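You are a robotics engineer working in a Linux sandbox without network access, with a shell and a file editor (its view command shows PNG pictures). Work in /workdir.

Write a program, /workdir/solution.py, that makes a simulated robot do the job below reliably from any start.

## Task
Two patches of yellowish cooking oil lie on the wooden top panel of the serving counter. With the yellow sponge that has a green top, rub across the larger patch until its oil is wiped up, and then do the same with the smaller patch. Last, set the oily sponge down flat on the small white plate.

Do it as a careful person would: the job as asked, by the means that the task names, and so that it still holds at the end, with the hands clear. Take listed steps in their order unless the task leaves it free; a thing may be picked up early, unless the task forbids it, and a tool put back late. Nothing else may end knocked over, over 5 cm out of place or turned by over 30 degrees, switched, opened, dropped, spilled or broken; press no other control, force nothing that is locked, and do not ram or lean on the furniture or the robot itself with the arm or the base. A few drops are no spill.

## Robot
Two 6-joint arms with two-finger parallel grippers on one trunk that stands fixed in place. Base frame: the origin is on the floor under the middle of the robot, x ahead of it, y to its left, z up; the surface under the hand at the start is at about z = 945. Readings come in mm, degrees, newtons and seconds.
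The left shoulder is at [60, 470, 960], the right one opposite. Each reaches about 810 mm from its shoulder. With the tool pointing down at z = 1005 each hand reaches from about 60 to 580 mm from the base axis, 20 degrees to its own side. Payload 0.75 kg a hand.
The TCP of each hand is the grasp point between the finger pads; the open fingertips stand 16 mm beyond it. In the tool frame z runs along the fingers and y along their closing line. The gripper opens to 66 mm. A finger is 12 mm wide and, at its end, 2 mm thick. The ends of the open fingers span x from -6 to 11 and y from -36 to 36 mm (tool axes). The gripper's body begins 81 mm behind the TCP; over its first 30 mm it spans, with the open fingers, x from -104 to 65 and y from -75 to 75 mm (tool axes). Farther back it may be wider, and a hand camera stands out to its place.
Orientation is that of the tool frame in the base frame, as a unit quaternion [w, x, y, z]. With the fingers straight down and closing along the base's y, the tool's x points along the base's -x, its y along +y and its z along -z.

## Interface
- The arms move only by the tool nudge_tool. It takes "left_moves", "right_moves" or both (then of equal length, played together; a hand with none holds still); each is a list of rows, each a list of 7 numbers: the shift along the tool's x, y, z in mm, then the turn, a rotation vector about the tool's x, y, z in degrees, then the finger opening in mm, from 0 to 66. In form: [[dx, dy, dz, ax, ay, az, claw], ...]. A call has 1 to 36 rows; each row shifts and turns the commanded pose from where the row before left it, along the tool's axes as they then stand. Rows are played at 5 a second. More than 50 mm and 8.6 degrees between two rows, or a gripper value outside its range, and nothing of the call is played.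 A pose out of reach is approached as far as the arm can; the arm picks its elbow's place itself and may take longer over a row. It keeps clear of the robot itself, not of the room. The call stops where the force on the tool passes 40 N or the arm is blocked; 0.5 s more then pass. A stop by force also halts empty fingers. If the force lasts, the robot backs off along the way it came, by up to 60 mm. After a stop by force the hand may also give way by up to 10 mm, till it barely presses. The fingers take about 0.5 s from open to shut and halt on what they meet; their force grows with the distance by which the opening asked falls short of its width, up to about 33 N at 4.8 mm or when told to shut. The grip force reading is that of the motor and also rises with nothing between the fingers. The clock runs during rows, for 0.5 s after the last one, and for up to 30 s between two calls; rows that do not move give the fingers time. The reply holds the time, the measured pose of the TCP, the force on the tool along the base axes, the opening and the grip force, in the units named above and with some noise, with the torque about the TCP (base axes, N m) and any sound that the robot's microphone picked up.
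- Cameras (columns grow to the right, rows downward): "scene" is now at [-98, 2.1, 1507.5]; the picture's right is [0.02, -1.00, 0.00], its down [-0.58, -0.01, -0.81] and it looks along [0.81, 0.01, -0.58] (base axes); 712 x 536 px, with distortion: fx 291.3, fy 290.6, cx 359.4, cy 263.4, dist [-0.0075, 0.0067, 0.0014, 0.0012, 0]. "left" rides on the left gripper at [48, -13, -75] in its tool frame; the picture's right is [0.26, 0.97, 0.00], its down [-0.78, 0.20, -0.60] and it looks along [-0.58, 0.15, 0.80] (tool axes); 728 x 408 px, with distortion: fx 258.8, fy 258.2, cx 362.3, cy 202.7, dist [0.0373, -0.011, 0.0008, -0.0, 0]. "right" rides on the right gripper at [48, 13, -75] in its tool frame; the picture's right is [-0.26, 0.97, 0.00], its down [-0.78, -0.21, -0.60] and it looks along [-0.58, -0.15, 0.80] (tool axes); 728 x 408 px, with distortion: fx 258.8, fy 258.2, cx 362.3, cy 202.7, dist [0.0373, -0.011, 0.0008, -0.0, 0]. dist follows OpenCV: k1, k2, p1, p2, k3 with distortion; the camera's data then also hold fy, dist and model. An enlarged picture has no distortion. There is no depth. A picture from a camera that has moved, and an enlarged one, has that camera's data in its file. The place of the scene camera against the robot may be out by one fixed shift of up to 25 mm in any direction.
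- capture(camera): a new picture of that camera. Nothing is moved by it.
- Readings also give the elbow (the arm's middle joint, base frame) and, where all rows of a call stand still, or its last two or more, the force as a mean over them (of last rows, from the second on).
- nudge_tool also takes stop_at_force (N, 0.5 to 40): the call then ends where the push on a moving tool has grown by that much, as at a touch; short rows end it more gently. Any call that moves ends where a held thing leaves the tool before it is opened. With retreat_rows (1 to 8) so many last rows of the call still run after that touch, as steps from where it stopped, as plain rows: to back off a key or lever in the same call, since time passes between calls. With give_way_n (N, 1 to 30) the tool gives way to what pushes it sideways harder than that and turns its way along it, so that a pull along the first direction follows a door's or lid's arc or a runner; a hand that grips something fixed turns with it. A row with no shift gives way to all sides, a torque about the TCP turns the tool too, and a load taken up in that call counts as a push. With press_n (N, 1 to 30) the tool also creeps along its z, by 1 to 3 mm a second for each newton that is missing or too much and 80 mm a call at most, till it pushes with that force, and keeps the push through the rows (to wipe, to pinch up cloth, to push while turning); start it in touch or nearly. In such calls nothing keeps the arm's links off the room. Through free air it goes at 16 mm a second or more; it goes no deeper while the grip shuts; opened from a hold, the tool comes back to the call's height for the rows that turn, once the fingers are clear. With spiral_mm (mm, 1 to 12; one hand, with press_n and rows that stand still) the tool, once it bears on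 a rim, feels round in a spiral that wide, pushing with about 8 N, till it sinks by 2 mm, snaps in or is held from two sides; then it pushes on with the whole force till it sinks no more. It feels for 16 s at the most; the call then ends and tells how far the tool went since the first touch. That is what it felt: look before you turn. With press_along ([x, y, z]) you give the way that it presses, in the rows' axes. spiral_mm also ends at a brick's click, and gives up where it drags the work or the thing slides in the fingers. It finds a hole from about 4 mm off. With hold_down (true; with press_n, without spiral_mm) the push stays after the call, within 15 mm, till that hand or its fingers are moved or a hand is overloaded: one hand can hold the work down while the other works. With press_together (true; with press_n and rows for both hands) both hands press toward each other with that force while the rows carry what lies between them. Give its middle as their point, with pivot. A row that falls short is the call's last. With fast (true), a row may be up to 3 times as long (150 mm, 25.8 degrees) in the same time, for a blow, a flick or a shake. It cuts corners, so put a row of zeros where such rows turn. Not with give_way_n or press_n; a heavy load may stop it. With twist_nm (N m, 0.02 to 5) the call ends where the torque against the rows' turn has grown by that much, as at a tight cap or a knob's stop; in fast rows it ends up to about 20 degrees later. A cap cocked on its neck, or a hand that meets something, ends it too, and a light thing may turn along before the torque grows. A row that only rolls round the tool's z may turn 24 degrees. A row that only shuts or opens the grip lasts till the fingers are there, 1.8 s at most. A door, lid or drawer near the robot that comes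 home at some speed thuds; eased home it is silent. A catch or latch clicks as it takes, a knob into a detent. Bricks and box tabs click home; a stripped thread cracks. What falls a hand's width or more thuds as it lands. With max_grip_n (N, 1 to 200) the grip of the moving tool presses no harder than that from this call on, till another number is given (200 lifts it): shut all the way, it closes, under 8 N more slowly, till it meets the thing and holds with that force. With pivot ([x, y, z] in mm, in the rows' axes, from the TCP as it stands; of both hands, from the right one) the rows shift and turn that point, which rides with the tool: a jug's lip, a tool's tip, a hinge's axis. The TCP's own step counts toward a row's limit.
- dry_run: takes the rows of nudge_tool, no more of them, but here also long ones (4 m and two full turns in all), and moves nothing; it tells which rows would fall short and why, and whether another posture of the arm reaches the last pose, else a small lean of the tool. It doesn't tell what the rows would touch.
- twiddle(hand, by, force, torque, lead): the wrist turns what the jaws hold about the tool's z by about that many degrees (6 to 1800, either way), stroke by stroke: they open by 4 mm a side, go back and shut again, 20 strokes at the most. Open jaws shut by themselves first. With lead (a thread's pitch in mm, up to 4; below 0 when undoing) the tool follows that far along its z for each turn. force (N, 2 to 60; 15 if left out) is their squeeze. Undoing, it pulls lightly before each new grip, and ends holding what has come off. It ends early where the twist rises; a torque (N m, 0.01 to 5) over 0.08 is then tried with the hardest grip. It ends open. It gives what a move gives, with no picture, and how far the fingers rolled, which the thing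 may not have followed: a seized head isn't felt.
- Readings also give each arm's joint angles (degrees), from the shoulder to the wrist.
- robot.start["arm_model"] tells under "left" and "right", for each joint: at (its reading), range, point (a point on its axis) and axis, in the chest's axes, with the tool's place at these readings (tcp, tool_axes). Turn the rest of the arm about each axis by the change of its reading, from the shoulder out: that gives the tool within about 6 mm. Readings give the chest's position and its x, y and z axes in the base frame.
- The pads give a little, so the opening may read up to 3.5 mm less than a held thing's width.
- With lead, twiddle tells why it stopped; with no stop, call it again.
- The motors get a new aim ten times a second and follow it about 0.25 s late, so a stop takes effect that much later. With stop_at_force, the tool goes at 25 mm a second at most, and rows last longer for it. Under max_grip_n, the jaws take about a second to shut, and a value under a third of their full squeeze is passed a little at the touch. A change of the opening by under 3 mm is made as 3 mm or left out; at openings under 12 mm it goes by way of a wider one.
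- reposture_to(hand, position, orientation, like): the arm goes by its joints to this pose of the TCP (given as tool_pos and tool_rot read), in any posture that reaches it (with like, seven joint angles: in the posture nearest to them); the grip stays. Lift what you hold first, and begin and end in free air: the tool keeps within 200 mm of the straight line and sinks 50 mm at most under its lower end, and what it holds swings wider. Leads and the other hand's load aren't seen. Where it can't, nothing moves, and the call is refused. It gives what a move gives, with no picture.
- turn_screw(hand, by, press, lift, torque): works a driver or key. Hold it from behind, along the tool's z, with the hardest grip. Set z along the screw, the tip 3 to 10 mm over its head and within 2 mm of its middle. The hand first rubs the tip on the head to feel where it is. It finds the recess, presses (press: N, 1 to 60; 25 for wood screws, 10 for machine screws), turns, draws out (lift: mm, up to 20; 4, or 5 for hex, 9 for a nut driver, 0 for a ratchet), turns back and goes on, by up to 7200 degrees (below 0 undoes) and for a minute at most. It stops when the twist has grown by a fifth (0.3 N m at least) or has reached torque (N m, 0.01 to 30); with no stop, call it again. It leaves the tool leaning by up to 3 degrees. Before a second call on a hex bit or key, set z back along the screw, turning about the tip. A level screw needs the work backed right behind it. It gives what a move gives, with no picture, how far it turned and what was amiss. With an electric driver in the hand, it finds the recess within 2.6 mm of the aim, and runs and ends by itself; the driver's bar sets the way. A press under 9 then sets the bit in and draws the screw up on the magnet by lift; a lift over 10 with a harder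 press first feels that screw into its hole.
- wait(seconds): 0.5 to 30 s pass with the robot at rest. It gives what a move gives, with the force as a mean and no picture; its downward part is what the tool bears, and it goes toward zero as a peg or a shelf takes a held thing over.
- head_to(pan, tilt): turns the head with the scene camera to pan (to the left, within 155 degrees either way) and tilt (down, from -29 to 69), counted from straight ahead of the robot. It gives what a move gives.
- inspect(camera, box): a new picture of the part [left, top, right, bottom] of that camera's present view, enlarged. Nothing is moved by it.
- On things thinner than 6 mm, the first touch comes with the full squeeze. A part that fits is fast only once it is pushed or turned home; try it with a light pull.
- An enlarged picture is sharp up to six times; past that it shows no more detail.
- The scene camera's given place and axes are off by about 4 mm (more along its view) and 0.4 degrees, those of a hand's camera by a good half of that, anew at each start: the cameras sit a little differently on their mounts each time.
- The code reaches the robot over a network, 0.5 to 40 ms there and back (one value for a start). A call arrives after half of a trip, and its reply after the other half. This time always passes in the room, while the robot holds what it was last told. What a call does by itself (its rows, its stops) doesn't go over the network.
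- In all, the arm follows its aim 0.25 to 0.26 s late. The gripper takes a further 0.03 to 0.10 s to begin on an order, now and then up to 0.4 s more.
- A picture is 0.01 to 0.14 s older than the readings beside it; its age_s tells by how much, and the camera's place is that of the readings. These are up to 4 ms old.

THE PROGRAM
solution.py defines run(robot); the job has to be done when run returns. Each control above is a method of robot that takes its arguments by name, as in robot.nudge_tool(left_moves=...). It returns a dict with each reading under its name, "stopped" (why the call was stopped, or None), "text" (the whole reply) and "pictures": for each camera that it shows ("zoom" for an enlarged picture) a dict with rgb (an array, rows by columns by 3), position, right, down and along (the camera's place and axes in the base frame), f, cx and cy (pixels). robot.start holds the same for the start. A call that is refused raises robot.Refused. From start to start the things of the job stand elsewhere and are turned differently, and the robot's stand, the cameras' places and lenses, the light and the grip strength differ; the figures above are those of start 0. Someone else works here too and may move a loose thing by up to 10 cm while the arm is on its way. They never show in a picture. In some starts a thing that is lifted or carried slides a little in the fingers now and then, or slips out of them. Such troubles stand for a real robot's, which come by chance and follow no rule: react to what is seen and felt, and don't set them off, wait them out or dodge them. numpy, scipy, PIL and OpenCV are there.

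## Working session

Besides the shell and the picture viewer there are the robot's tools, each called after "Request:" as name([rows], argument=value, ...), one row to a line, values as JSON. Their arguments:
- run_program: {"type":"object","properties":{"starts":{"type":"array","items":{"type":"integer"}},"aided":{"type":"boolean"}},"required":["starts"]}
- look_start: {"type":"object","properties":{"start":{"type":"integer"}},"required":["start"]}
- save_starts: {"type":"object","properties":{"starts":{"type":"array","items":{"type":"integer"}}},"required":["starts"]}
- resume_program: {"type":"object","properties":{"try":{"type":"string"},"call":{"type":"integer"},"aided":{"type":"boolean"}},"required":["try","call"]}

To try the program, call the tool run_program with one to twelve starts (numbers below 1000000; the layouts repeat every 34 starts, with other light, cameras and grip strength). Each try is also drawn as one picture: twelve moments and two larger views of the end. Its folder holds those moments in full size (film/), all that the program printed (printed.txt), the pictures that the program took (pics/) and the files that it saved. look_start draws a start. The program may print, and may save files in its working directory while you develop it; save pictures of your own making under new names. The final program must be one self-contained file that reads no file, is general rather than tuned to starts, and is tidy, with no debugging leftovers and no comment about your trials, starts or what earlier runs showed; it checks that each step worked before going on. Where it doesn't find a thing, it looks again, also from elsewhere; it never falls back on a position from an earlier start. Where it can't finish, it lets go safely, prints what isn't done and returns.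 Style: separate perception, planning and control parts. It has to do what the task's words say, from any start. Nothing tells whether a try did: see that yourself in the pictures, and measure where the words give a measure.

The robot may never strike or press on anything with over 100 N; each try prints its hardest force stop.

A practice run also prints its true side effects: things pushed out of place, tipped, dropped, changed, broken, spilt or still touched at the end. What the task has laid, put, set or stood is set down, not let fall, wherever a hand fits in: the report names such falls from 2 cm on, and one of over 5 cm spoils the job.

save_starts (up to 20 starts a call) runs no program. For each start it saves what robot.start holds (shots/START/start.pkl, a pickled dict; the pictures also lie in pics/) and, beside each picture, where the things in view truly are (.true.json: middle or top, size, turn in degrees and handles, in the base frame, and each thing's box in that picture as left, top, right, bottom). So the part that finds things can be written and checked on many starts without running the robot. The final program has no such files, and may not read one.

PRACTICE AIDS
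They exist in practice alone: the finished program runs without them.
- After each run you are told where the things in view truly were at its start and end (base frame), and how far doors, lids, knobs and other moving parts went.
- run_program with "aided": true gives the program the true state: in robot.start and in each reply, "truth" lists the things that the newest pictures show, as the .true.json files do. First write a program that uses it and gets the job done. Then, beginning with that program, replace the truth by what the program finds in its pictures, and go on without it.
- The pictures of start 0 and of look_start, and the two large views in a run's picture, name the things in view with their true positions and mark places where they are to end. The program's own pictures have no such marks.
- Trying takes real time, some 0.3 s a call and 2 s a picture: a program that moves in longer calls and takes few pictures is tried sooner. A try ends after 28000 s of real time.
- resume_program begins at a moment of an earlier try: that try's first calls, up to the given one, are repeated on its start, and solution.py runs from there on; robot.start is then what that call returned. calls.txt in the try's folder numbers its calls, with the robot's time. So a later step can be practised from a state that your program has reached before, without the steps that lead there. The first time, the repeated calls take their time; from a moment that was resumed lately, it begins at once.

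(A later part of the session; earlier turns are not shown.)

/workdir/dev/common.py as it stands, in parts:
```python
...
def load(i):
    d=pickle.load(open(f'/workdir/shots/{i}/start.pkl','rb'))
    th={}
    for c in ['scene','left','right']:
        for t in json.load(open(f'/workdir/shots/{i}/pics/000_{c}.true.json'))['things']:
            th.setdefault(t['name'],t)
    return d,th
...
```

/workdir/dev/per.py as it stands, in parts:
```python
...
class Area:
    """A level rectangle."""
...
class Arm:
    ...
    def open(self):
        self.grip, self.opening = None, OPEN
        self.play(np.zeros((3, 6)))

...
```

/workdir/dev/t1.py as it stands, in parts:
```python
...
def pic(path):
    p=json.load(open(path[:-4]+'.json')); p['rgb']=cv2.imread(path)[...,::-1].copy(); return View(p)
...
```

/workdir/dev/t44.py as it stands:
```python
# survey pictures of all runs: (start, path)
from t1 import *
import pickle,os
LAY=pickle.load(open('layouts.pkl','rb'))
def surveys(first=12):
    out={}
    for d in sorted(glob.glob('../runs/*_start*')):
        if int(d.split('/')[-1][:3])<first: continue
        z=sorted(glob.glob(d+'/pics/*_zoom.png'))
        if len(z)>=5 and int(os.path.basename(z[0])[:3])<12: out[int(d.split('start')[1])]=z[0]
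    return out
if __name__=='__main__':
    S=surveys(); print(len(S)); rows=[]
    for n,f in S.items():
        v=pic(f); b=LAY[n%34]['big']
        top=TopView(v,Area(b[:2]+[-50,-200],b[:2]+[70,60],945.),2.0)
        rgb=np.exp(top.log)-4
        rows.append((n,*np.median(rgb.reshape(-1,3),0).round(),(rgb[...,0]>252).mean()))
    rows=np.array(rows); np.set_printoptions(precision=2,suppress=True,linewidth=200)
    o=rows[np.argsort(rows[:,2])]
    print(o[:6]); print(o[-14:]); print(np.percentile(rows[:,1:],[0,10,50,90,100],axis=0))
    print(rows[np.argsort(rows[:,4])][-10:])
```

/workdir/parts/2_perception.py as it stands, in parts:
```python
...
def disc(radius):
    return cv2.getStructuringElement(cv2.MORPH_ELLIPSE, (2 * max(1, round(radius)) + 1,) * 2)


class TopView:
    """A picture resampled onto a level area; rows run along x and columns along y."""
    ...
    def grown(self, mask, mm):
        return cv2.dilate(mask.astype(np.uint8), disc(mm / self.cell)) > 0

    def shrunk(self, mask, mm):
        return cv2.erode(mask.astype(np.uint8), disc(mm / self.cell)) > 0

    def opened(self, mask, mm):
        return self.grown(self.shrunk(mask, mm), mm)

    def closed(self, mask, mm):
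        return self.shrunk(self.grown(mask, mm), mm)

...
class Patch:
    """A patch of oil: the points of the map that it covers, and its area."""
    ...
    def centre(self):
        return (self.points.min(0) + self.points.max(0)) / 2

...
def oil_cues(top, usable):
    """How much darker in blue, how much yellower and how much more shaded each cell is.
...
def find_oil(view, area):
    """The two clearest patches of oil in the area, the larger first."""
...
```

```bash
cd /workdir/dev; cat > t45.py <<'EOF'
from t44 import *
from multiprocessing import Pool
import copy
cv2.setNumThreads(1)
A=Area(np.array([180.,-520]),np.array([860.,420]),945.)
def variants(n,f):
    v=pic(f); yield 'real',v
    rng=np.random.default_rng(n); b=LAY[n%34]['big']
    top=TopView(v,Area(b[:2]+[-50,-200],b[:2]+[70,60],945.),2.0)
    g=np.median(np.exp(top.log[...,1])-4)
    for name,lo,hi in (('hot',228,262),('any',140,235)):
        w=copy.copy(v); gain=rng.uniform(lo,hi)/g*np.array([rng.uniform(.93,1.07),1,rng.uniform(.9,1.1)])
        w.rgb=np.clip(v.rgb*gain+rng.normal(0,1.0,v.rgb.shape),0,255).astype(np.uint8)
        yield name,w
def feats(view):
    top = TopView(view, A, 2.0)
    by_sponge = top.grown(top.opened(top.green, 4.0), 38.0)
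    usable = top.shrunk(top.bright, 4.0) & ~by_sponge
    darker, yellower, shade = oil_cues(top, usable)
    stained = usable & (darker > 0.15)
    blobs = top.opened(ndimage.binary_fill_holes(top.closed(stained, 4.0)), 8.0)
    labels, count = ndimage.label(blobs)
    step = cv2.morphologyEx(darker, cv2.MORPH_GRADIENT, disc(2))
    out=[]
    for mask in (labels == k for k in range(1, count + 1)):
        patch = Patch(top.points[mask], mask.sum() * top.cell ** 2)
        border = top.grown(mask, 20.0) & ~mask & top.seen & ~by_sponge
        rim = mask & ~top.shrunk(mask, 2.0)
        out.append((*patch.centre[:2],patch.area,patch.area/patch.radius**2,patch.radius,yellower[mask].mean(),np.percentile(darker[mask], 75),
            np.median(darker[top.grown(mask, 8.0) & ~top.grown(mask, 2.0)]),np.mean(shade[border] > 0.25),np.percentile(step[rim],30),np.median(step[rim])))
    return np.array(out).reshape(-1,11)
def job(a):
    n,f=a
    return [(n,name,feats(v),[(p.centre[:2],p.area) for p in find_oil(v,A)]) for name,v in variants(n,f)]
if __name__=='__main__':
    with Pool(2) as p: R=sum(p.map(job,list(surveys().items())),[])
    pickle.dump(R,open('oilfeat.pkl','wb'))
EOF
time python3 t45.py; cat > t46.py <<'EOF'
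import pickle,numpy as np
np.set_printoptions(precision=3,suppress=True,linewidth=200)
LAY=pickle.load(open('layouts.pkl','rb')); R=pickle.load(open('oilfeat.pkl','rb'))
for kind in ('real','any','hot'):
    T,F,miss,oldbad=[],[],[],[]
    for n,name,f,old in R:
        if name!=kind: continue
        L=LAY[n%34]; ist=np.zeros(len(f),bool)
        for k in ('big','small'):
            d=np.linalg.norm(f[:,:2]-L[k][:2],axis=1)
            if len(d) and d.min()<55: 
                j=np.argmax((d<55)*f[:,2]); ist[j]=True; T.append(np.r_[f[j],n,k=='big'])
            else: miss.append((n,k))
        F+=[np.r_[r,n,np.linalg.norm(r[:2]-L['plate'][:2])] for r in f[~ist]]
        if len(old)!=2 or any(np.linalg.norm(c-L[k][:2])>55 for (c,_),k in zip(old,('big','small'))): oldbad.append(n)
    T,F=np.array(T),np.array(F)
    print(kind,'old fails',len(oldbad),oldbad[:12],'miss',miss)
    print('   area comp r yellow d75 ring dark s30 s50')
    print(np.percentile(T[:,2:11],[0,1,5,50,95,99,100],axis=0))
    G=F[(F[:,2]>350)&(F[:,3]>1.0)&(F[:,4]<80)&(F[:,8]<0.04)]
    print('false',len(G)); print(G[np.argsort(-G[:,9])][:6])
    print('weak true'); print(T[np.argsort(T[:,9])][:4])
EOF
python3 t46.py
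```

```text
real old fails 1 [561938] miss []
   area comp r yellow d75 ring dark s30 s50
[[ 228.       1.606    8.485    0.004    0.374   -0.043    0.       0.294    0.346]
 [ 978.08     1.833   22.498    0.083    0.382   -0.039    0.       0.373    0.43 ]
 [1331.2      2.104   24.352    0.109    0.407   -0.031    0.       0.411    0.446]
 [2228.       2.301   30.927    0.169    0.565    0.002    0.       0.458    0.483]
 [3190.6      2.437   37.736    0.221    0.601    0.016    0.       0.504    0.535]
 [3928.       2.5     41.683    0.242    0.61     0.02     0.       0.516    0.542]
 [4088.       3.167   44.045    0.343    0.631    0.091    0.       0.527    0.556]]
false 394
[[ 839.    -110.     540.       2.443   14.866   -0.067    0.898    0.024    0.       0.654    0.749  316.     309.095]
 [ 845.     118.     904.       2.127   20.616   -0.074    1.052    0.019    0.       0.628    0.78   114.     275.523]
 [ 504.    -456.    4884.       1.105   66.483   -0.079    1.248    0.024    0.023    0.528    0.733  205.     207.196]
 [ 565.    -463.    4596.       1.124   63.953   -0.115    1.18     0.02     0.001    0.514    0.798  165.     429.019]
 [ 826.    -498.     732.       1.336   23.409    0.065    0.51     0.088    0.       0.416    0.444  160.     547.899]
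 [ 817.    -495.    2096.       1.816   33.971    0.077    0.602    0.055    0.002    0.396    0.442  306.     521.739]]
weak true
[[   300.      -234.       228.         3.167      8.485      0.177      0.441      0.091      0.         0.294      0.346    411.         0.   ]
 [   328.      -277.       684.         1.625     20.518      0.178      0.494      0.006      0.         0.315      0.461    103.         0.   ]
 [   387.      -293.      1368.         2.367     24.042      0.131      0.413     -0.01       0.         0.354      0.461    165.         0.   ]
 [   365.      -275.      1324.         2.17      24.698      0.044      0.389     -0.018      0.         0.367      0.456 561938.         0.   ]]
any old fails 2 [309, 561938] miss []
   area comp r yellow d75 ring dark s30 s50
[[ 228.       1.625    8.485   -0.022    0.374   -0.044    0.       0.287    0.346]
 [ 978.08     1.834   22.498    0.018    0.385   -0.041    0.       0.373    0.429]
 [1294.       2.102   24.352    0.085    0.404   -0.031    0.       0.405    0.446]
 [2240.       2.298   30.927    0.163    0.565    0.002    0.       0.458    0.484]
 [3194.2      2.443   37.736    0.221    0.601    0.016    0.       0.504    0.535]
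 [3934.2      2.49    41.616    0.24     0.614    0.02     0.       0.518    0.544]
 [4096.       3.167   44.045    0.343    0.624    0.087    0.       0.535    0.561]]
false 404
[[ 849.     -57.     424.       2.099   14.213   -0.012    1.011    0.033    0.016    0.805    0.93   307.     386.988]
 [ 839.    -110.     540.       2.443   14.866   -0.072    0.882    0.02     0.       0.652    0.733  316.     309.095]
 [ 834.    -103.     408.       2.814   12.042   -0.048    1.004    0.019    0.       0.651    0.824  208.     305.221]
 [ 845.     118.     904.       2.127   20.616   -0.075    1.051    0.021    0.       0.625    0.775  114.     275.523]
 [ 848.    -106.     356.       2.781   11.314   -0.048    0.846    0.022    0.       0.607    0.725  110.     277.108]
 [ 504.    -456.    4880.       1.085   67.052   -0.083    1.23     0.024    0.023    0.52     0.722  205.     207.196]]
weak true
[[ 300.    -234.     228.       3.167    8.485    0.18     0.439    0.087    0.       0.287    0.346  411.       0.   ]
 [ 328.    -277.     684.       1.625   20.518    0.178    0.5      0.005    0.       0.312    0.459  103.       0.   ]
 [ 387.    -293.    1384.       2.269   24.698    0.128    0.405   -0.012    0.       0.364    0.461  165.       0.   ]
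 [ 339.    -287.    1164.       2.101   23.537    0.154    0.504   -0.007    0.       0.372    0.505  205.       0.   ]]
hot old fails 10 [16, 119, 313, 322, 335, 411, 415, 612029, 748033, 561938] miss []
   area comp r yellow d75 ring dark s30 s50
[[ 228.       1.625    8.485   -0.027    0.376   -0.043    0.       0.296    0.354]
 [ 999.64     1.837   22.498   -0.001    0.387   -0.039    0.       0.373    0.437]
 [1325.       2.105   24.352    0.017    0.41    -0.031    0.       0.414    0.451]
 [2242.       2.3     30.927    0.117    0.57     0.002    0.       0.462    0.487]
 [3198.2      2.445   37.736    0.188    0.606    0.016    0.       0.506    0.54 ]
 [3936.24     2.5     41.34     0.226    0.616    0.02     0.       0.52     0.55 ]
 [4092.       3.167   43.417    0.343    0.636    0.091    0.       0.531    0.56 ]]
false 450
[[ 847.     -96.     516.       1.947   16.279   -0.03     0.991    0.       0.       0.965    1.007  416.     281.258]
 [ 838.     -98.     944.       1.584   24.413   -0.033    1.01    -0.002    0.001    0.921    0.98   314.     272.531]
 [ 841.    -105.     792.       1.729   21.401   -0.07     1.012    0.       0.       0.909    0.949  208.     310.807]
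 [ 846.    -108.     572.       1.986   16.971   -0.049    1.015    0.       0.       0.899    0.99     4.     314.231]
 [ 846.     113.     820.       1.894   20.809   -0.037    1.13     0.029    0.       0.882    0.994  318.     277.764]
 [ 847.     -71.     528.       2.182   15.556   -0.038    0.965    0.007    0.       0.83     0.915  161.     283.924]]
weak true
[[   300.      -234.       228.         3.167      8.485      0.085      0.447      0.091      0.         0.296      0.354    411.         0.   ]
 [   328.      -277.       684.         1.625     20.518      0.133      0.498      0.004      0.         0.315      0.464    103.         0.   ]
 [   387.      -293.      1364.         2.36      24.042      0.105      0.416     -0.01       0.         0.356      0.466    165.         0.   ]
 [   364.      -275.      1292.         2.028     25.239      0.046      0.391     -0.014      0.         0.367      0.467 561938.         0.   ]]
real	1m5.977s
user	2m4.902s
sys	0m5.280s
```

```bash
cd /workdir; ls; md5sum solution.py dev/solution_v25.py; cat parts/2_perception.py
```

```text
__pycache__
build.sh
core.py
dev
exp.sh
mk.sh
parts
pics
runs
shots
solution.py
start0
c90ab38e3a088f4ed655c1ee313c8b19  solution.py
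c90ab38e3a088f4ed655c1ee313c8b19  dev/solution_v25.py
# ---------------------------------------------------------------------------------------
# Perception
# ---------------------------------------------------------------------------------------

def disc(radius):
    return cv2.getStructuringElement(cv2.MORPH_ELLIPSE, (2 * max(1, round(radius)) + 1,) * 2)


class TopView:
    """A picture resampled onto a level area; rows run along x and columns along y."""

    def __init__(self, view, area, cell):
        self.cell = cell
        x, y = np.meshgrid(*(np.arange(area.low[k], area.high[k], cell) for k in (0, 1)),
                           indexing="ij")
        self.points = np.stack([x, y, np.full_like(x, area.z)], -1)
        pixels = view.project(self.points).astype(np.float32)
        blur = max(0.6, 0.5 * cell * view.pixels_per_mm(area.corners.mean(0)))
        smooth = cv2.GaussianBlur(view.rgb.astype(np.float32), (0, 0), blur)
        rgb = cv2.remap(smooth, pixels[..., 0], pixels[..., 1], cv2.INTER_LINEAR)
        self.log = np.log(rgb + 4.0)
        red, green, blue = np.moveaxis(self.log, -1, 0)
        self.warmth = red - blue
        self.seen = np.all((pixels >= 1) & (pixels <= view.size - 2), -1)
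        self.bright = self.seen & (red > np.percentile(red, 80) - 0.7)
        self.green = self.seen & (green > red + 0.1) & (green > blue + 0.05)

    def grown(self, mask, mm):
        return cv2.dilate(mask.astype(np.uint8), disc(mm / self.cell)) > 0

    def shrunk(self, mask, mm):
        return cv2.erode(mask.astype(np.uint8), disc(mm / self.cell)) > 0

    def opened(self, mask, mm):
        return self.grown(self.shrunk(mask, mm), mm)

    def closed(self, mask, mm):
        return self.shrunk(self.grown(mask, mm), mm)

    def near(self, centre, mm):
        return level_distance(self.points, centre) < mm

    def tint(self, usable):
        """Each cell's log colour less that of the usable wood beside it along the grain."""
        tint = np.zeros_like(self.log)
        window = 2 * round(90.0 / self.cell) + 1
        columns = np.arange(usable.shape[1])
        for row in np.flatnonzero(usable.sum(1) > window / 4):
            known = columns[usable[row]]
            for channel in range(3):
                line = self.log[row, :, channel]
                wood = ndimage.median_filter(line[known], min(window, len(known)), mode="reflect")
                tint[row, :, channel] = line - np.interp(columns, known, wood)
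        return tint


def pad_points():
    """Points on the sponge's green pad. The sponge's frame lies mid-underside, x lengthwise."""
    corner, arc = 7.8, direction(np.linspace(0.0, 90.0, 6))
    centre = np.array([SPONGE_LENGTH / 2 - corner, SPONGE_WIDTH / 2 - corner, SPONGE_HEIGHT])
    return np.vstack([(centre + (corner - inset) * arc - depth * UP) * [sx, sy, 1]
                      for depth, inset in ((5.6, 0.0), (0.6, 0.0), (0.0, 0.6))
                      for sx in (-1, 1) for sy in (-1, 1)])


PAD = pad_points()


def green_outline(view):
    """The edge of the largest green region, except where something dark hides it.

    Each row holds a pixel and the outward direction there.
    """
    red, green, blue = cv2.split(cv2.GaussianBlur(view.rgb.astype(np.float32), (0, 0), 0.8))
    greenish = (green - red > 0.05 * green + 2) & (green > blue)
    greenish = cv2.morphologyEx(greenish.astype(np.uint8), cv2.MORPH_OPEN, disc(1))
    labels, _ = ndimage.label(greenish)
    votes = np.bincount(labels[green ** 2 > 1.35 * (red + 3) * (blue + 3)], minlength=2)
    votes[0] = 0
    if votes.max() < 60:
        return np.empty((0, 4))
    pad = labels == votes.argmax()
    contours, _ = cv2.findContours(pad.astype(np.uint8), cv2.RETR_EXTERNAL, cv2.CHAIN_APPROX_NONE)
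    edge = max(contours, key=len)[:, 0].astype(float)
    outward = (np.roll(edge, -3, 0) - np.roll(edge, 3, 0))[:, ::-1] * [-1, 1]
    outward /= np.linalg.norm(outward, axis=1, keepdims=True) + 1e-9
    steps = np.arange(-2.75, 4.5, 0.5)
    across = edge[:, None] + outward[:, None] * steps[:, None]
    profile, blues = (ndimage.map_coordinates(layer, [across[..., 1], across[..., 0]], order=1)
                      for layer in (red, blue))
    inner, outer = profile[:, :1], profile[:, -1:]
    clear = ((outer > 1.2 * inner + 25) & ((outer > 105) | (outer > blues[:, -1:] + 30)))[:, 0]
    risen = np.clip((profile - inner) / np.maximum(outer - inner, 1.0), 0.0, 1.0)
    outline = np.c_[edge + outward * (4.5 - 0.5 * risen.sum(1, keepdims=True)), outward][clear]
    return outline[::max(1, len(outline) // 150)]


def outline_misfit(view, sponge, outline):
    """How far, in mm, each outline pixel lies outside the pad of a sponge at that pose."""
    pixels = view.project(sponge.apply(PAD))
    hull = pixels[cv2.convexHull(pixels.astype(np.float32), returnPoints=False)[:, 0]]
    normals = (np.roll(hull, -1, 0) - hull)[:, ::-1] * [1, -1]
    normals /= np.linalg.norm(normals, axis=1, keepdims=True) + 1e-9
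    beyond = outline[:, :2] @ normals.T - np.sum(hull * normals, 1)
    facing = outline[:, 2:] @ normals.T >= 0.0
    return np.where(facing, beyond, -np.inf).max(1) / view.pixels_per_mm(sponge.position)


def fit_sponge(view, outline, guess, shift_slack, tilt_slack, tolerance=1.3):
    """The sponge's pose that explains the outline, or None if none near the guess does."""
    if len(outline) < 30:
        return None
    slack = np.array([*[shift_slack] * 3, tilt_slack, tilt_slack, shift_slack])

    def pose(change):
        return Pose(guess.position + change[:3], turn(change[3:]) @ guess.axes)

    def errors(change):
        return np.r_[outline_misfit(view, pose(change), outline) / 0.4, change / slack]

    fitted = pose(least_squares(errors, np.zeros(6), loss="soft_l1", max_nfev=60).x)
    misfit = np.abs(outline_misfit(view, fitted, outline))
    return fitted if np.percentile(misfit, 85) < tolerance else None


def dent_depth(view, sponge, outline):
    """How far the outline strays locally from the pad. Points far off belong to something else."""
    misfit = np.abs(outline_misfit(view, sponge, outline))
    return np.percentile(misfit[misfit < 8.0], 98)


def fit_held_sponge(view, guess):
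    """Where a squeezed sponge rests at the guess's height, from an end that shows, or None."""
    outline = green_outline(view)
    if len(outline) < 30:
        return None
    sponge, top = guess, view.on_level(outline[:, :2], guess.position[2] + SPONGE_HEIGHT)
    for from_end in (SPONGE_LENGTH, 24.0, 18.0):
        ends = outline[np.abs(sponge.inverse().apply(top)[:, 0]) > SPONGE_LENGTH / 2 - from_end]
        if len(ends) < 20:
            return None
        fit = least_squares(lambda shift: np.r_[outline_misfit(
            view, sponge.shifted([*shift, 0.0]), ends), shift / 20.0], np.zeros(2), loss="soft_l1")
        sponge = sponge.shifted([*fit.x, 0.0])
    firm = np.linalg.svd(fit.jac, compute_uv=False).min() > 1.5
    return sponge if firm and np.median(np.abs(fit.fun)) < 2.0 else None


def come_to_rest(view, sponge, z):
    """Slide a fitted pose along the line of sight until its lowest edge lies on the level z."""
    rise = np.abs(sponge.axes[2, :2]) @ [SPONGE_LENGTH / 2, SPONGE_WIDTH / 2]
    sight = sponge.apply(SPONGE_HEIGHT * UP) - view.pose.position
    return sponge.shifted(sight * (z + rise - sponge.position[2]) / sight[2])


def spot_sponge(view, z):
    """A rough pose of the sponge on the level z from its green top, or None."""
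    outline = green_outline(view)
    if len(outline) < 30:
        return None
    top = view.on_level(outline[:, :2], z + SPONGE_HEIGHT - 2.0)[:, :2]
    centre, (side, other_side), heading = cv2.minAreaRect(top.astype(np.float32))
    if not 40.0 < max(side, other_side) < 160.0:
        return None
    return Pose.level([*centre, z], heading + 90.0 * (other_side > side))


def sponge_has_moved(view, sponge):
    """Whether the part of the sponge that shows has left the given pose."""
    outline = green_outline(view)
    return len(outline) >= 30 and np.percentile(
        np.abs(outline_misfit(view, sponge, outline)), 70) > 2.5


def find_plate(view, area):
    """The middle of the plate's foot and its apparent radius, from its pale rim, or None."""
    top = TopView(view, Area(area.low, area.high, area.z + PLATE_RIM), 2.0)
    usable = (top.bright & ~top.green).astype(np.float32)
    warmth = np.minimum(top.warmth, 0.9)

    def ring_mean(inner, outer):
        steps = np.arange(-round(outer / top.cell), round(outer / top.cell) + 1) * top.cell
        radius = np.hypot(steps[:, None], steps)
        ring = ((radius > inner) & (radius < outer)).astype(np.float32)
        total, count = (cv2.filter2D(layer, -1, ring, borderType=cv2.BORDER_CONSTANT)
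                        for layer in (warmth * usable, usable))
        return np.where(count > 0.2 * ring.sum(), total / np.maximum(count, 1.0), np.nan)

    contrast = np.nan_to_num(ring_mean(PLATE_RADIUS + 3, PLATE_RADIUS + 25)
                             - ring_mean(PLATE_RADIUS - 20, PLATE_RADIUS - 3))
    for _ in range(3):
        guess = top.points[np.unravel_index(contrast.argmax(), contrast.shape)]
        circle = fit_rim(top, guess)
        if circle is not None:
            return np.r_[circle[:2], area.z], circle[2]
        contrast[top.near(guess, PLATE_RADIUS)] = 0.0
    return None


def fit_rim(top, guess):
    """A plate-sized pale circle (x, y, radius) near the guess, or None."""
    radii = np.arange(PLATE_RADIUS - 18, PLATE_RADIUS + 18, 1.0)
    spokes = guess + direction(np.arange(0.0, 360.0, 4.0))[:, None] * radii[:, None]
    cells = np.moveaxis((spokes - top.points[0, 0])[..., :2] / top.cell, -1, 0)
    blue, warmth, bright = (ndimage.map_coordinates(layer.astype(float), cells, order=1)
                            for layer in (top.log[..., 2], top.warmth, top.bright))
    rise = warmth[:, 6:] - warmth[:, :-6]
    fall = blue[:, :-6] - blue[:, 6:]
    strength = np.where((bright[:, :-6] > 0.9) & (rise > 0.05), rise + 0.3 * fall, 0.0)
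    spoke = np.flatnonzero(strength.max(1) > 0.12)
    if len(spoke) < 0.28 * len(spokes):
        return None
    step = strength[spoke].argmax(1)
    edges = spokes[spoke, step + 3, :2]
    fit = least_squares(lambda c: np.linalg.norm(edges - c[:2], axis=1) - c[2],
                        [*guess[:2], PLATE_RADIUS], loss="cauchy")
    on_rim = np.abs(fit.fun) < 2.0
    white = on_rim & (warmth[spoke, step] < 0.2)
    enough = white.sum() > 0.28 * len(spokes) or on_rim.sum() > 0.6 * len(spokes)
    return fit.x if enough and abs(fit.x[2] - PLATE_RADIUS) < 8.0 else None


@dataclass
class Patch:
    """A patch of oil: the points of the map that it covers, and its area."""
    points: np.ndarray
    area: float

    @property
    def centre(self):
        return (self.points.min(0) + self.points.max(0)) / 2

    @property
    def radius(self):
        return np.linalg.norm(self.points - self.centre, axis=1).max()


def oil_cues(top, usable):
    """How much darker in blue, how much yellower and how much more shaded each cell is.

    Oil takes blue out of the wood's colour, whereas shade dims red as well.
    """
    usable = usable & ~top.grown(top.tint(usable)[..., 2] < -0.2, 4.0)
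    red, green, blue = np.moveaxis(top.tint(usable), -1, 0)
    return -blue, 2 * green - red - blue, -red


def find_oil(view, area):
    """The two clearest patches of oil in the area, the larger first."""
    top = TopView(view, area, 2.0)
    by_sponge = top.grown(top.opened(top.green, 4.0), 38.0)
    usable = top.shrunk(top.bright, 4.0) & ~by_sponge
    darker, yellower, shade = oil_cues(top, usable)
    stained = usable & (darker > 0.15)
    cores = top.opened(top.closed(stained & (yellower > 0.0), 4.0), 6.0)
    labels, count = ndimage.label(ndimage.binary_fill_holes(cores))
    found = []
    for core in (labels == k for k in range(1, count + 1)):
        mask = core | (stained & top.grown(core, 6.0))
        patch = Patch(top.points[mask], mask.sum() * top.cell ** 2)
        border = top.grown(mask, 20.0) & ~mask & top.seen & ~by_sponge
        compact = patch.area > max(400.0, 1.1 * patch.radius ** 2) and patch.radius < 80.0
        yellow = yellower[core].mean() > 0.04 and np.percentile(darker[core], 75) > 0.25
        sharp = np.median(darker[top.grown(mask, 8.0) & ~top.grown(mask, 2.0)]) < 0.05
        if compact and yellow and sharp and np.mean(shade[border] > 0.25) < 0.04:
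            found.append((yellower[core].sum(), patch))
    clearest = sorted(found, key=lambda item: -item[0])[:2]
    return sorted((patch for _, patch in clearest), key=lambda patch: -patch.area)


def find_leftovers(view, area, patch, others):
    """What is left round a wiped patch: points of oil, and points on the edge of a thin film.

    Gives None if the place is hidden.
    """
    top = TopView(view, area, 1.5)
    usable = top.shrunk(top.bright, 5.0) & ~top.grown(top.opened(top.green, 3.0), 38.0)
    for other in others:
        usable &= ~top.near(other.centre, other.radius + 18.0)
    if not usable[top.near(patch.centre, patch.radius + 5.0)].all():
        return None
    zone = usable & top.near(patch.centre, patch.radius + 35.0)
    darker, yellower, _ = oil_cues(top, usable)
    oil = top.opened(zone & (darker > 0.18) & (yellower > 0.02), 1.5)
    smooth = ndimage.gaussian_filter(top.log[..., 0], (2.0, 0.7))
    step = np.roll(smooth, 2, 1) - np.roll(smooth, -2, 1)
    step -= ndimage.median_filter(step, (1, 15))
    labels, _ = ndimage.label(top.shrunk(zone, 4.0) & (np.abs(step) > 0.012))
    sizes = np.bincount(labels.ravel()) * top.cell ** 2
    film = (labels > 0) & (sizes[labels] > 50.0)
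    return top.points[oil], top.points[film]


def common_points(points, others):
    """Those of the points that have one of the others close by."""
    return points[cKDTree(others).query(points)[0] < 4.0]


def find_free_counter(view, area, sponge, plate):
    """Points of the counter and, for each, the distance to the nearest edge or foreign thing."""
    top = TopView(view, area, 4.0)
    grey, wood = np.percentile(top.warmth[top.bright], [3, 80])
    free = top.bright & ~top.opened(top.warmth < grey + 0.3 * (wood - grey), 12.0)
    free &= top.tint(free)[..., 0] > -0.3
    free |= top.near(sponge, 66.0) | top.grown(top.green, 16.0)
    free |= top.near(plate, PLATE_RADIUS + 36.0)
    clearance = ndimage.distance_transform_edt(np.pad(free, 1))[1:-1, 1:-1] * top.cell
    return top.points[::2, ::2].reshape(-1, 3), clearance[::2, ::2].ravel()


FINGERTIPS = np.array([[8.2, -33.0, 16.0], [8.2, 33.0, 16.0]])


def tip_clearances(sponge, tool):
    """How far each open fingertip stands above the sponge's top."""
    return (sponge.inverse() @ tool).apply(FINGERTIPS)[:, 2] - SPONGE_HEIGHT


def find_fingertip(view, tool, tip):
    """The pixel of an open finger's outermost corner, or None if it doesn't stand out."""
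    expected, ahead = view.project(tool.apply([tip, tip + [1.0, -0.6 * np.sign(tip[1]), 0.6]]))
    half, scale = 26, 4
    corner = np.round(expected).astype(int) - half
    window = view.rgb[corner[1]:corner[1] + 2 * half, corner[0]:corner[0] + 2 * half, 0]
    window = cv2.resize(window.astype(np.float32), None, fx=scale, fy=scale,
                        interpolation=cv2.INTER_CUBIC)
    dark, light = np.percentile(window, [3, 70])
    if light < dark + 50:
        return None
    labels, _ = ndimage.label(window < (dark + light) / 2)
    finger = np.argwhere(labels == 1 + np.bincount(labels.ravel())[1:].argmax())[:, ::-1]
    outward = finger @ (ahead - expected) / np.linalg.norm(ahead - expected)
    return corner + (finger[outward > outward.max() - 2].mean(0) + 0.5) / scale - 0.5


def camera_on_tool(view, tool):
    """Where the hand camera truly sits on the tool, from the open fingertips, or None."""
    pixels = [find_fingertip(view, tool, tip) for tip in FINGERTIPS]
    if any(pixel is None for pixel in pixels):
        return None
    fit = least_squares(lambda shift: np.ravel(
        view.project(tool.apply(FINGERTIPS - shift)) - pixels), np.zeros(3))
    if np.abs(fit.fun).max() > 1.5 or np.linalg.norm(fit.x) > 12.0:
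        return None
    return (tool.inverse() @ view.pose).shifted(fit.x)
```

```bash
cd /workdir/dev; cat t44.py; echo ------; cat t45.py; echo ------; cat t46.py; echo -----; cat t23.py
```

```text
# survey pictures of all runs: (start, path)
from t1 import *
import pickle,os
LAY=pickle.load(open('layouts.pkl','rb'))
def surveys(first=12):
    out={}
    for d in sorted(glob.glob('../runs/*_start*')):
        if int(d.split('/')[-1][:3])<first: continue
        z=sorted(glob.glob(d+'/pics/*_zoom.png'))
        if len(z)>=5 and int(os.path.basename(z[0])[:3])<12: out[int(d.split('start')[1])]=z[0]
    return out
if __name__=='__main__':
    S=surveys(); print(len(S)); rows=[]
    for n,f in S.items():
        v=pic(f); b=LAY[n%34]['big']
        top=TopView(v,Area(b[:2]+[-50,-200],b[:2]+[70,60],945.),2.0)
        rgb=np.exp(top.log)-4
        rows.append((n,*np.median(rgb.reshape(-1,3),0).round(),(rgb[...,0]>252).mean()))
    rows=np.array(rows); np.set_printoptions(precision=2,suppress=True,linewidth=200)
    o=rows[np.argsort(rows[:,2])]
    print(o[:6]); print(o[-14:]); print(np.percentile(rows[:,1:],[0,10,50,90,100],axis=0))
    print(rows[np.argsort(rows[:,4])][-10:])
------
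from t44 import *
from multiprocessing import Pool
import copy
cv2.setNumThreads(1)
A=Area(np.array([180.,-520]),np.array([860.,420]),945.)
def variants(n,f):
    v=pic(f); yield 'real',v
    rng=np.random.default_rng(n); b=LAY[n%34]['big']
    top=TopView(v,Area(b[:2]+[-50,-200],b[:2]+[70,60],945.),2.0)
    g=np.median(np.exp(top.log[...,1])-4)
    for name,lo,hi in (('hot',228,262),('any',140,235)):
        w=copy.copy(v); gain=rng.uniform(lo,hi)/g*np.array([rng.uniform(.93,1.07),1,rng.uniform(.9,1.1)])
        w.rgb=np.clip(v.rgb*gain+rng.normal(0,1.0,v.rgb.shape),0,255).astype(np.uint8)
        yield name,w
def feats(view):
    top = TopView(view, A, 2.0)
    by_sponge = top.grown(top.opened(top.green, 4.0), 38.0)
    usable = top.shrunk(top.bright, 4.0) & ~by_sponge
    darker, yellower, shade = oil_cues(top, usable)
    stained = usable & (darker > 0.15)
    blobs = top.opened(ndimage.binary_fill_holes(top.closed(stained, 4.0)), 8.0)
    labels, count = ndimage.label(blobs)
    step = cv2.morphologyEx(darker, cv2.MORPH_GRADIENT, disc(2))
    out=[]
    for mask in (labels == k for k in range(1, count + 1)):
        patch = Patch(top.points[mask], mask.sum() * top.cell ** 2)
        border = top.grown(mask, 20.0) & ~mask & top.seen & ~by_sponge
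        rim = mask & ~top.shrunk(mask, 2.0)
        out.append((*patch.centre[:2],patch.area,patch.area/patch.radius**2,patch.radius,yellower[mask].mean(),np.percentile(darker[mask], 75),
            np.median(darker[top.grown(mask, 8.0) & ~top.grown(mask, 2.0)]),np.mean(shade[border] > 0.25),np.percentile(step[rim],30),np.median(step[rim])))
    return np.array(out).reshape(-1,11)
def job(a):
    n,f=a
    return [(n,name,feats(v),[(p.centre[:2],p.area) for p in find_oil(v,A)]) for name,v in variants(n,f)]
if __name__=='__main__':
    with Pool(2) as p: R=sum(p.map(job,list(surveys().items())),[])
    pickle.dump(R,open('oilfeat.pkl','wb'))
------
import pickle,numpy as np
np.set_printoptions(precision=3,suppress=True,linewidth=200)
LAY=pickle.load(open('layouts.pkl','rb')); R=pickle.load(open('oilfeat.pkl','rb'))
for kind in ('real','any','hot'):
    T,F,miss,oldbad=[],[],[],[]
    for n,name,f,old in R:
        if name!=kind: continue
        L=LAY[n%34]; ist=np.zeros(len(f),bool)
        for k in ('big','small'):
            d=np.linalg.norm(f[:,:2]-L[k][:2],axis=1)
            if len(d) and d.min()<55: 
                j=np.argmax((d<55)*f[:,2]); ist[j]=True; T.append(np.r_[f[j],n,k=='big'])
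            else: miss.append((n,k))
        F+=[np.r_[r,n,np.linalg.norm(r[:2]-L['plate'][:2])] for r in f[~ist]]
        if len(old)!=2 or any(np.linalg.norm(c-L[k][:2])>55 for (c,_),k in zip(old,('big','small'))): oldbad.append(n)
    T,F=np.array(T),np.array(F)
    print(kind,'old fails',len(oldbad),oldbad[:12],'miss',miss)
    print('   area comp r yellow d75 ring dark s30 s50')
    print(np.percentile(T[:,2:11],[0,1,5,50,95,99,100],axis=0))
    G=F[(F[:,2]>350)&(F[:,3]>1.0)&(F[:,4]<80)&(F[:,8]<0.04)]
    print('false',len(G)); print(G[np.argsort(-G[:,9])][:6])
    print('weak true'); print(T[np.argsort(T[:,9])][:4])
-----
# before/after crops of the counter from the film's first and last moments
import sys,glob,cv2,numpy as np
ims=[]
for d in sorted(glob.glob(f'/workdir/runs/{sys.argv[1]}_start*'),key=lambda x:int(x.split('start')[-1])):
    z=sorted(glob.glob(d+'/pics/*_zoom.png'))
    a=cv2.imread(z[0]); b=cv2.imread(z[-2])
    row=[]
    for im in (a,b):
        h,w=im.shape[:2]; im=im[int(h*.15):int(h*.9),int(w*.12):int(w*.95)]
        row.append(cv2.resize(im,(470,250)))
    r=np.hstack(row); cv2.putText(r,d.split('start')[-1],(4,18),0,.6,(255,0,0),2); ims.append(r)
while len(ims)%2: ims.append(ims[0]*0)
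cv2.imwrite('/workdir/dev/v.png',np.vstack([np.hstack(ims[i:i+2]) for i in range(0,len(ims),2)]))
```

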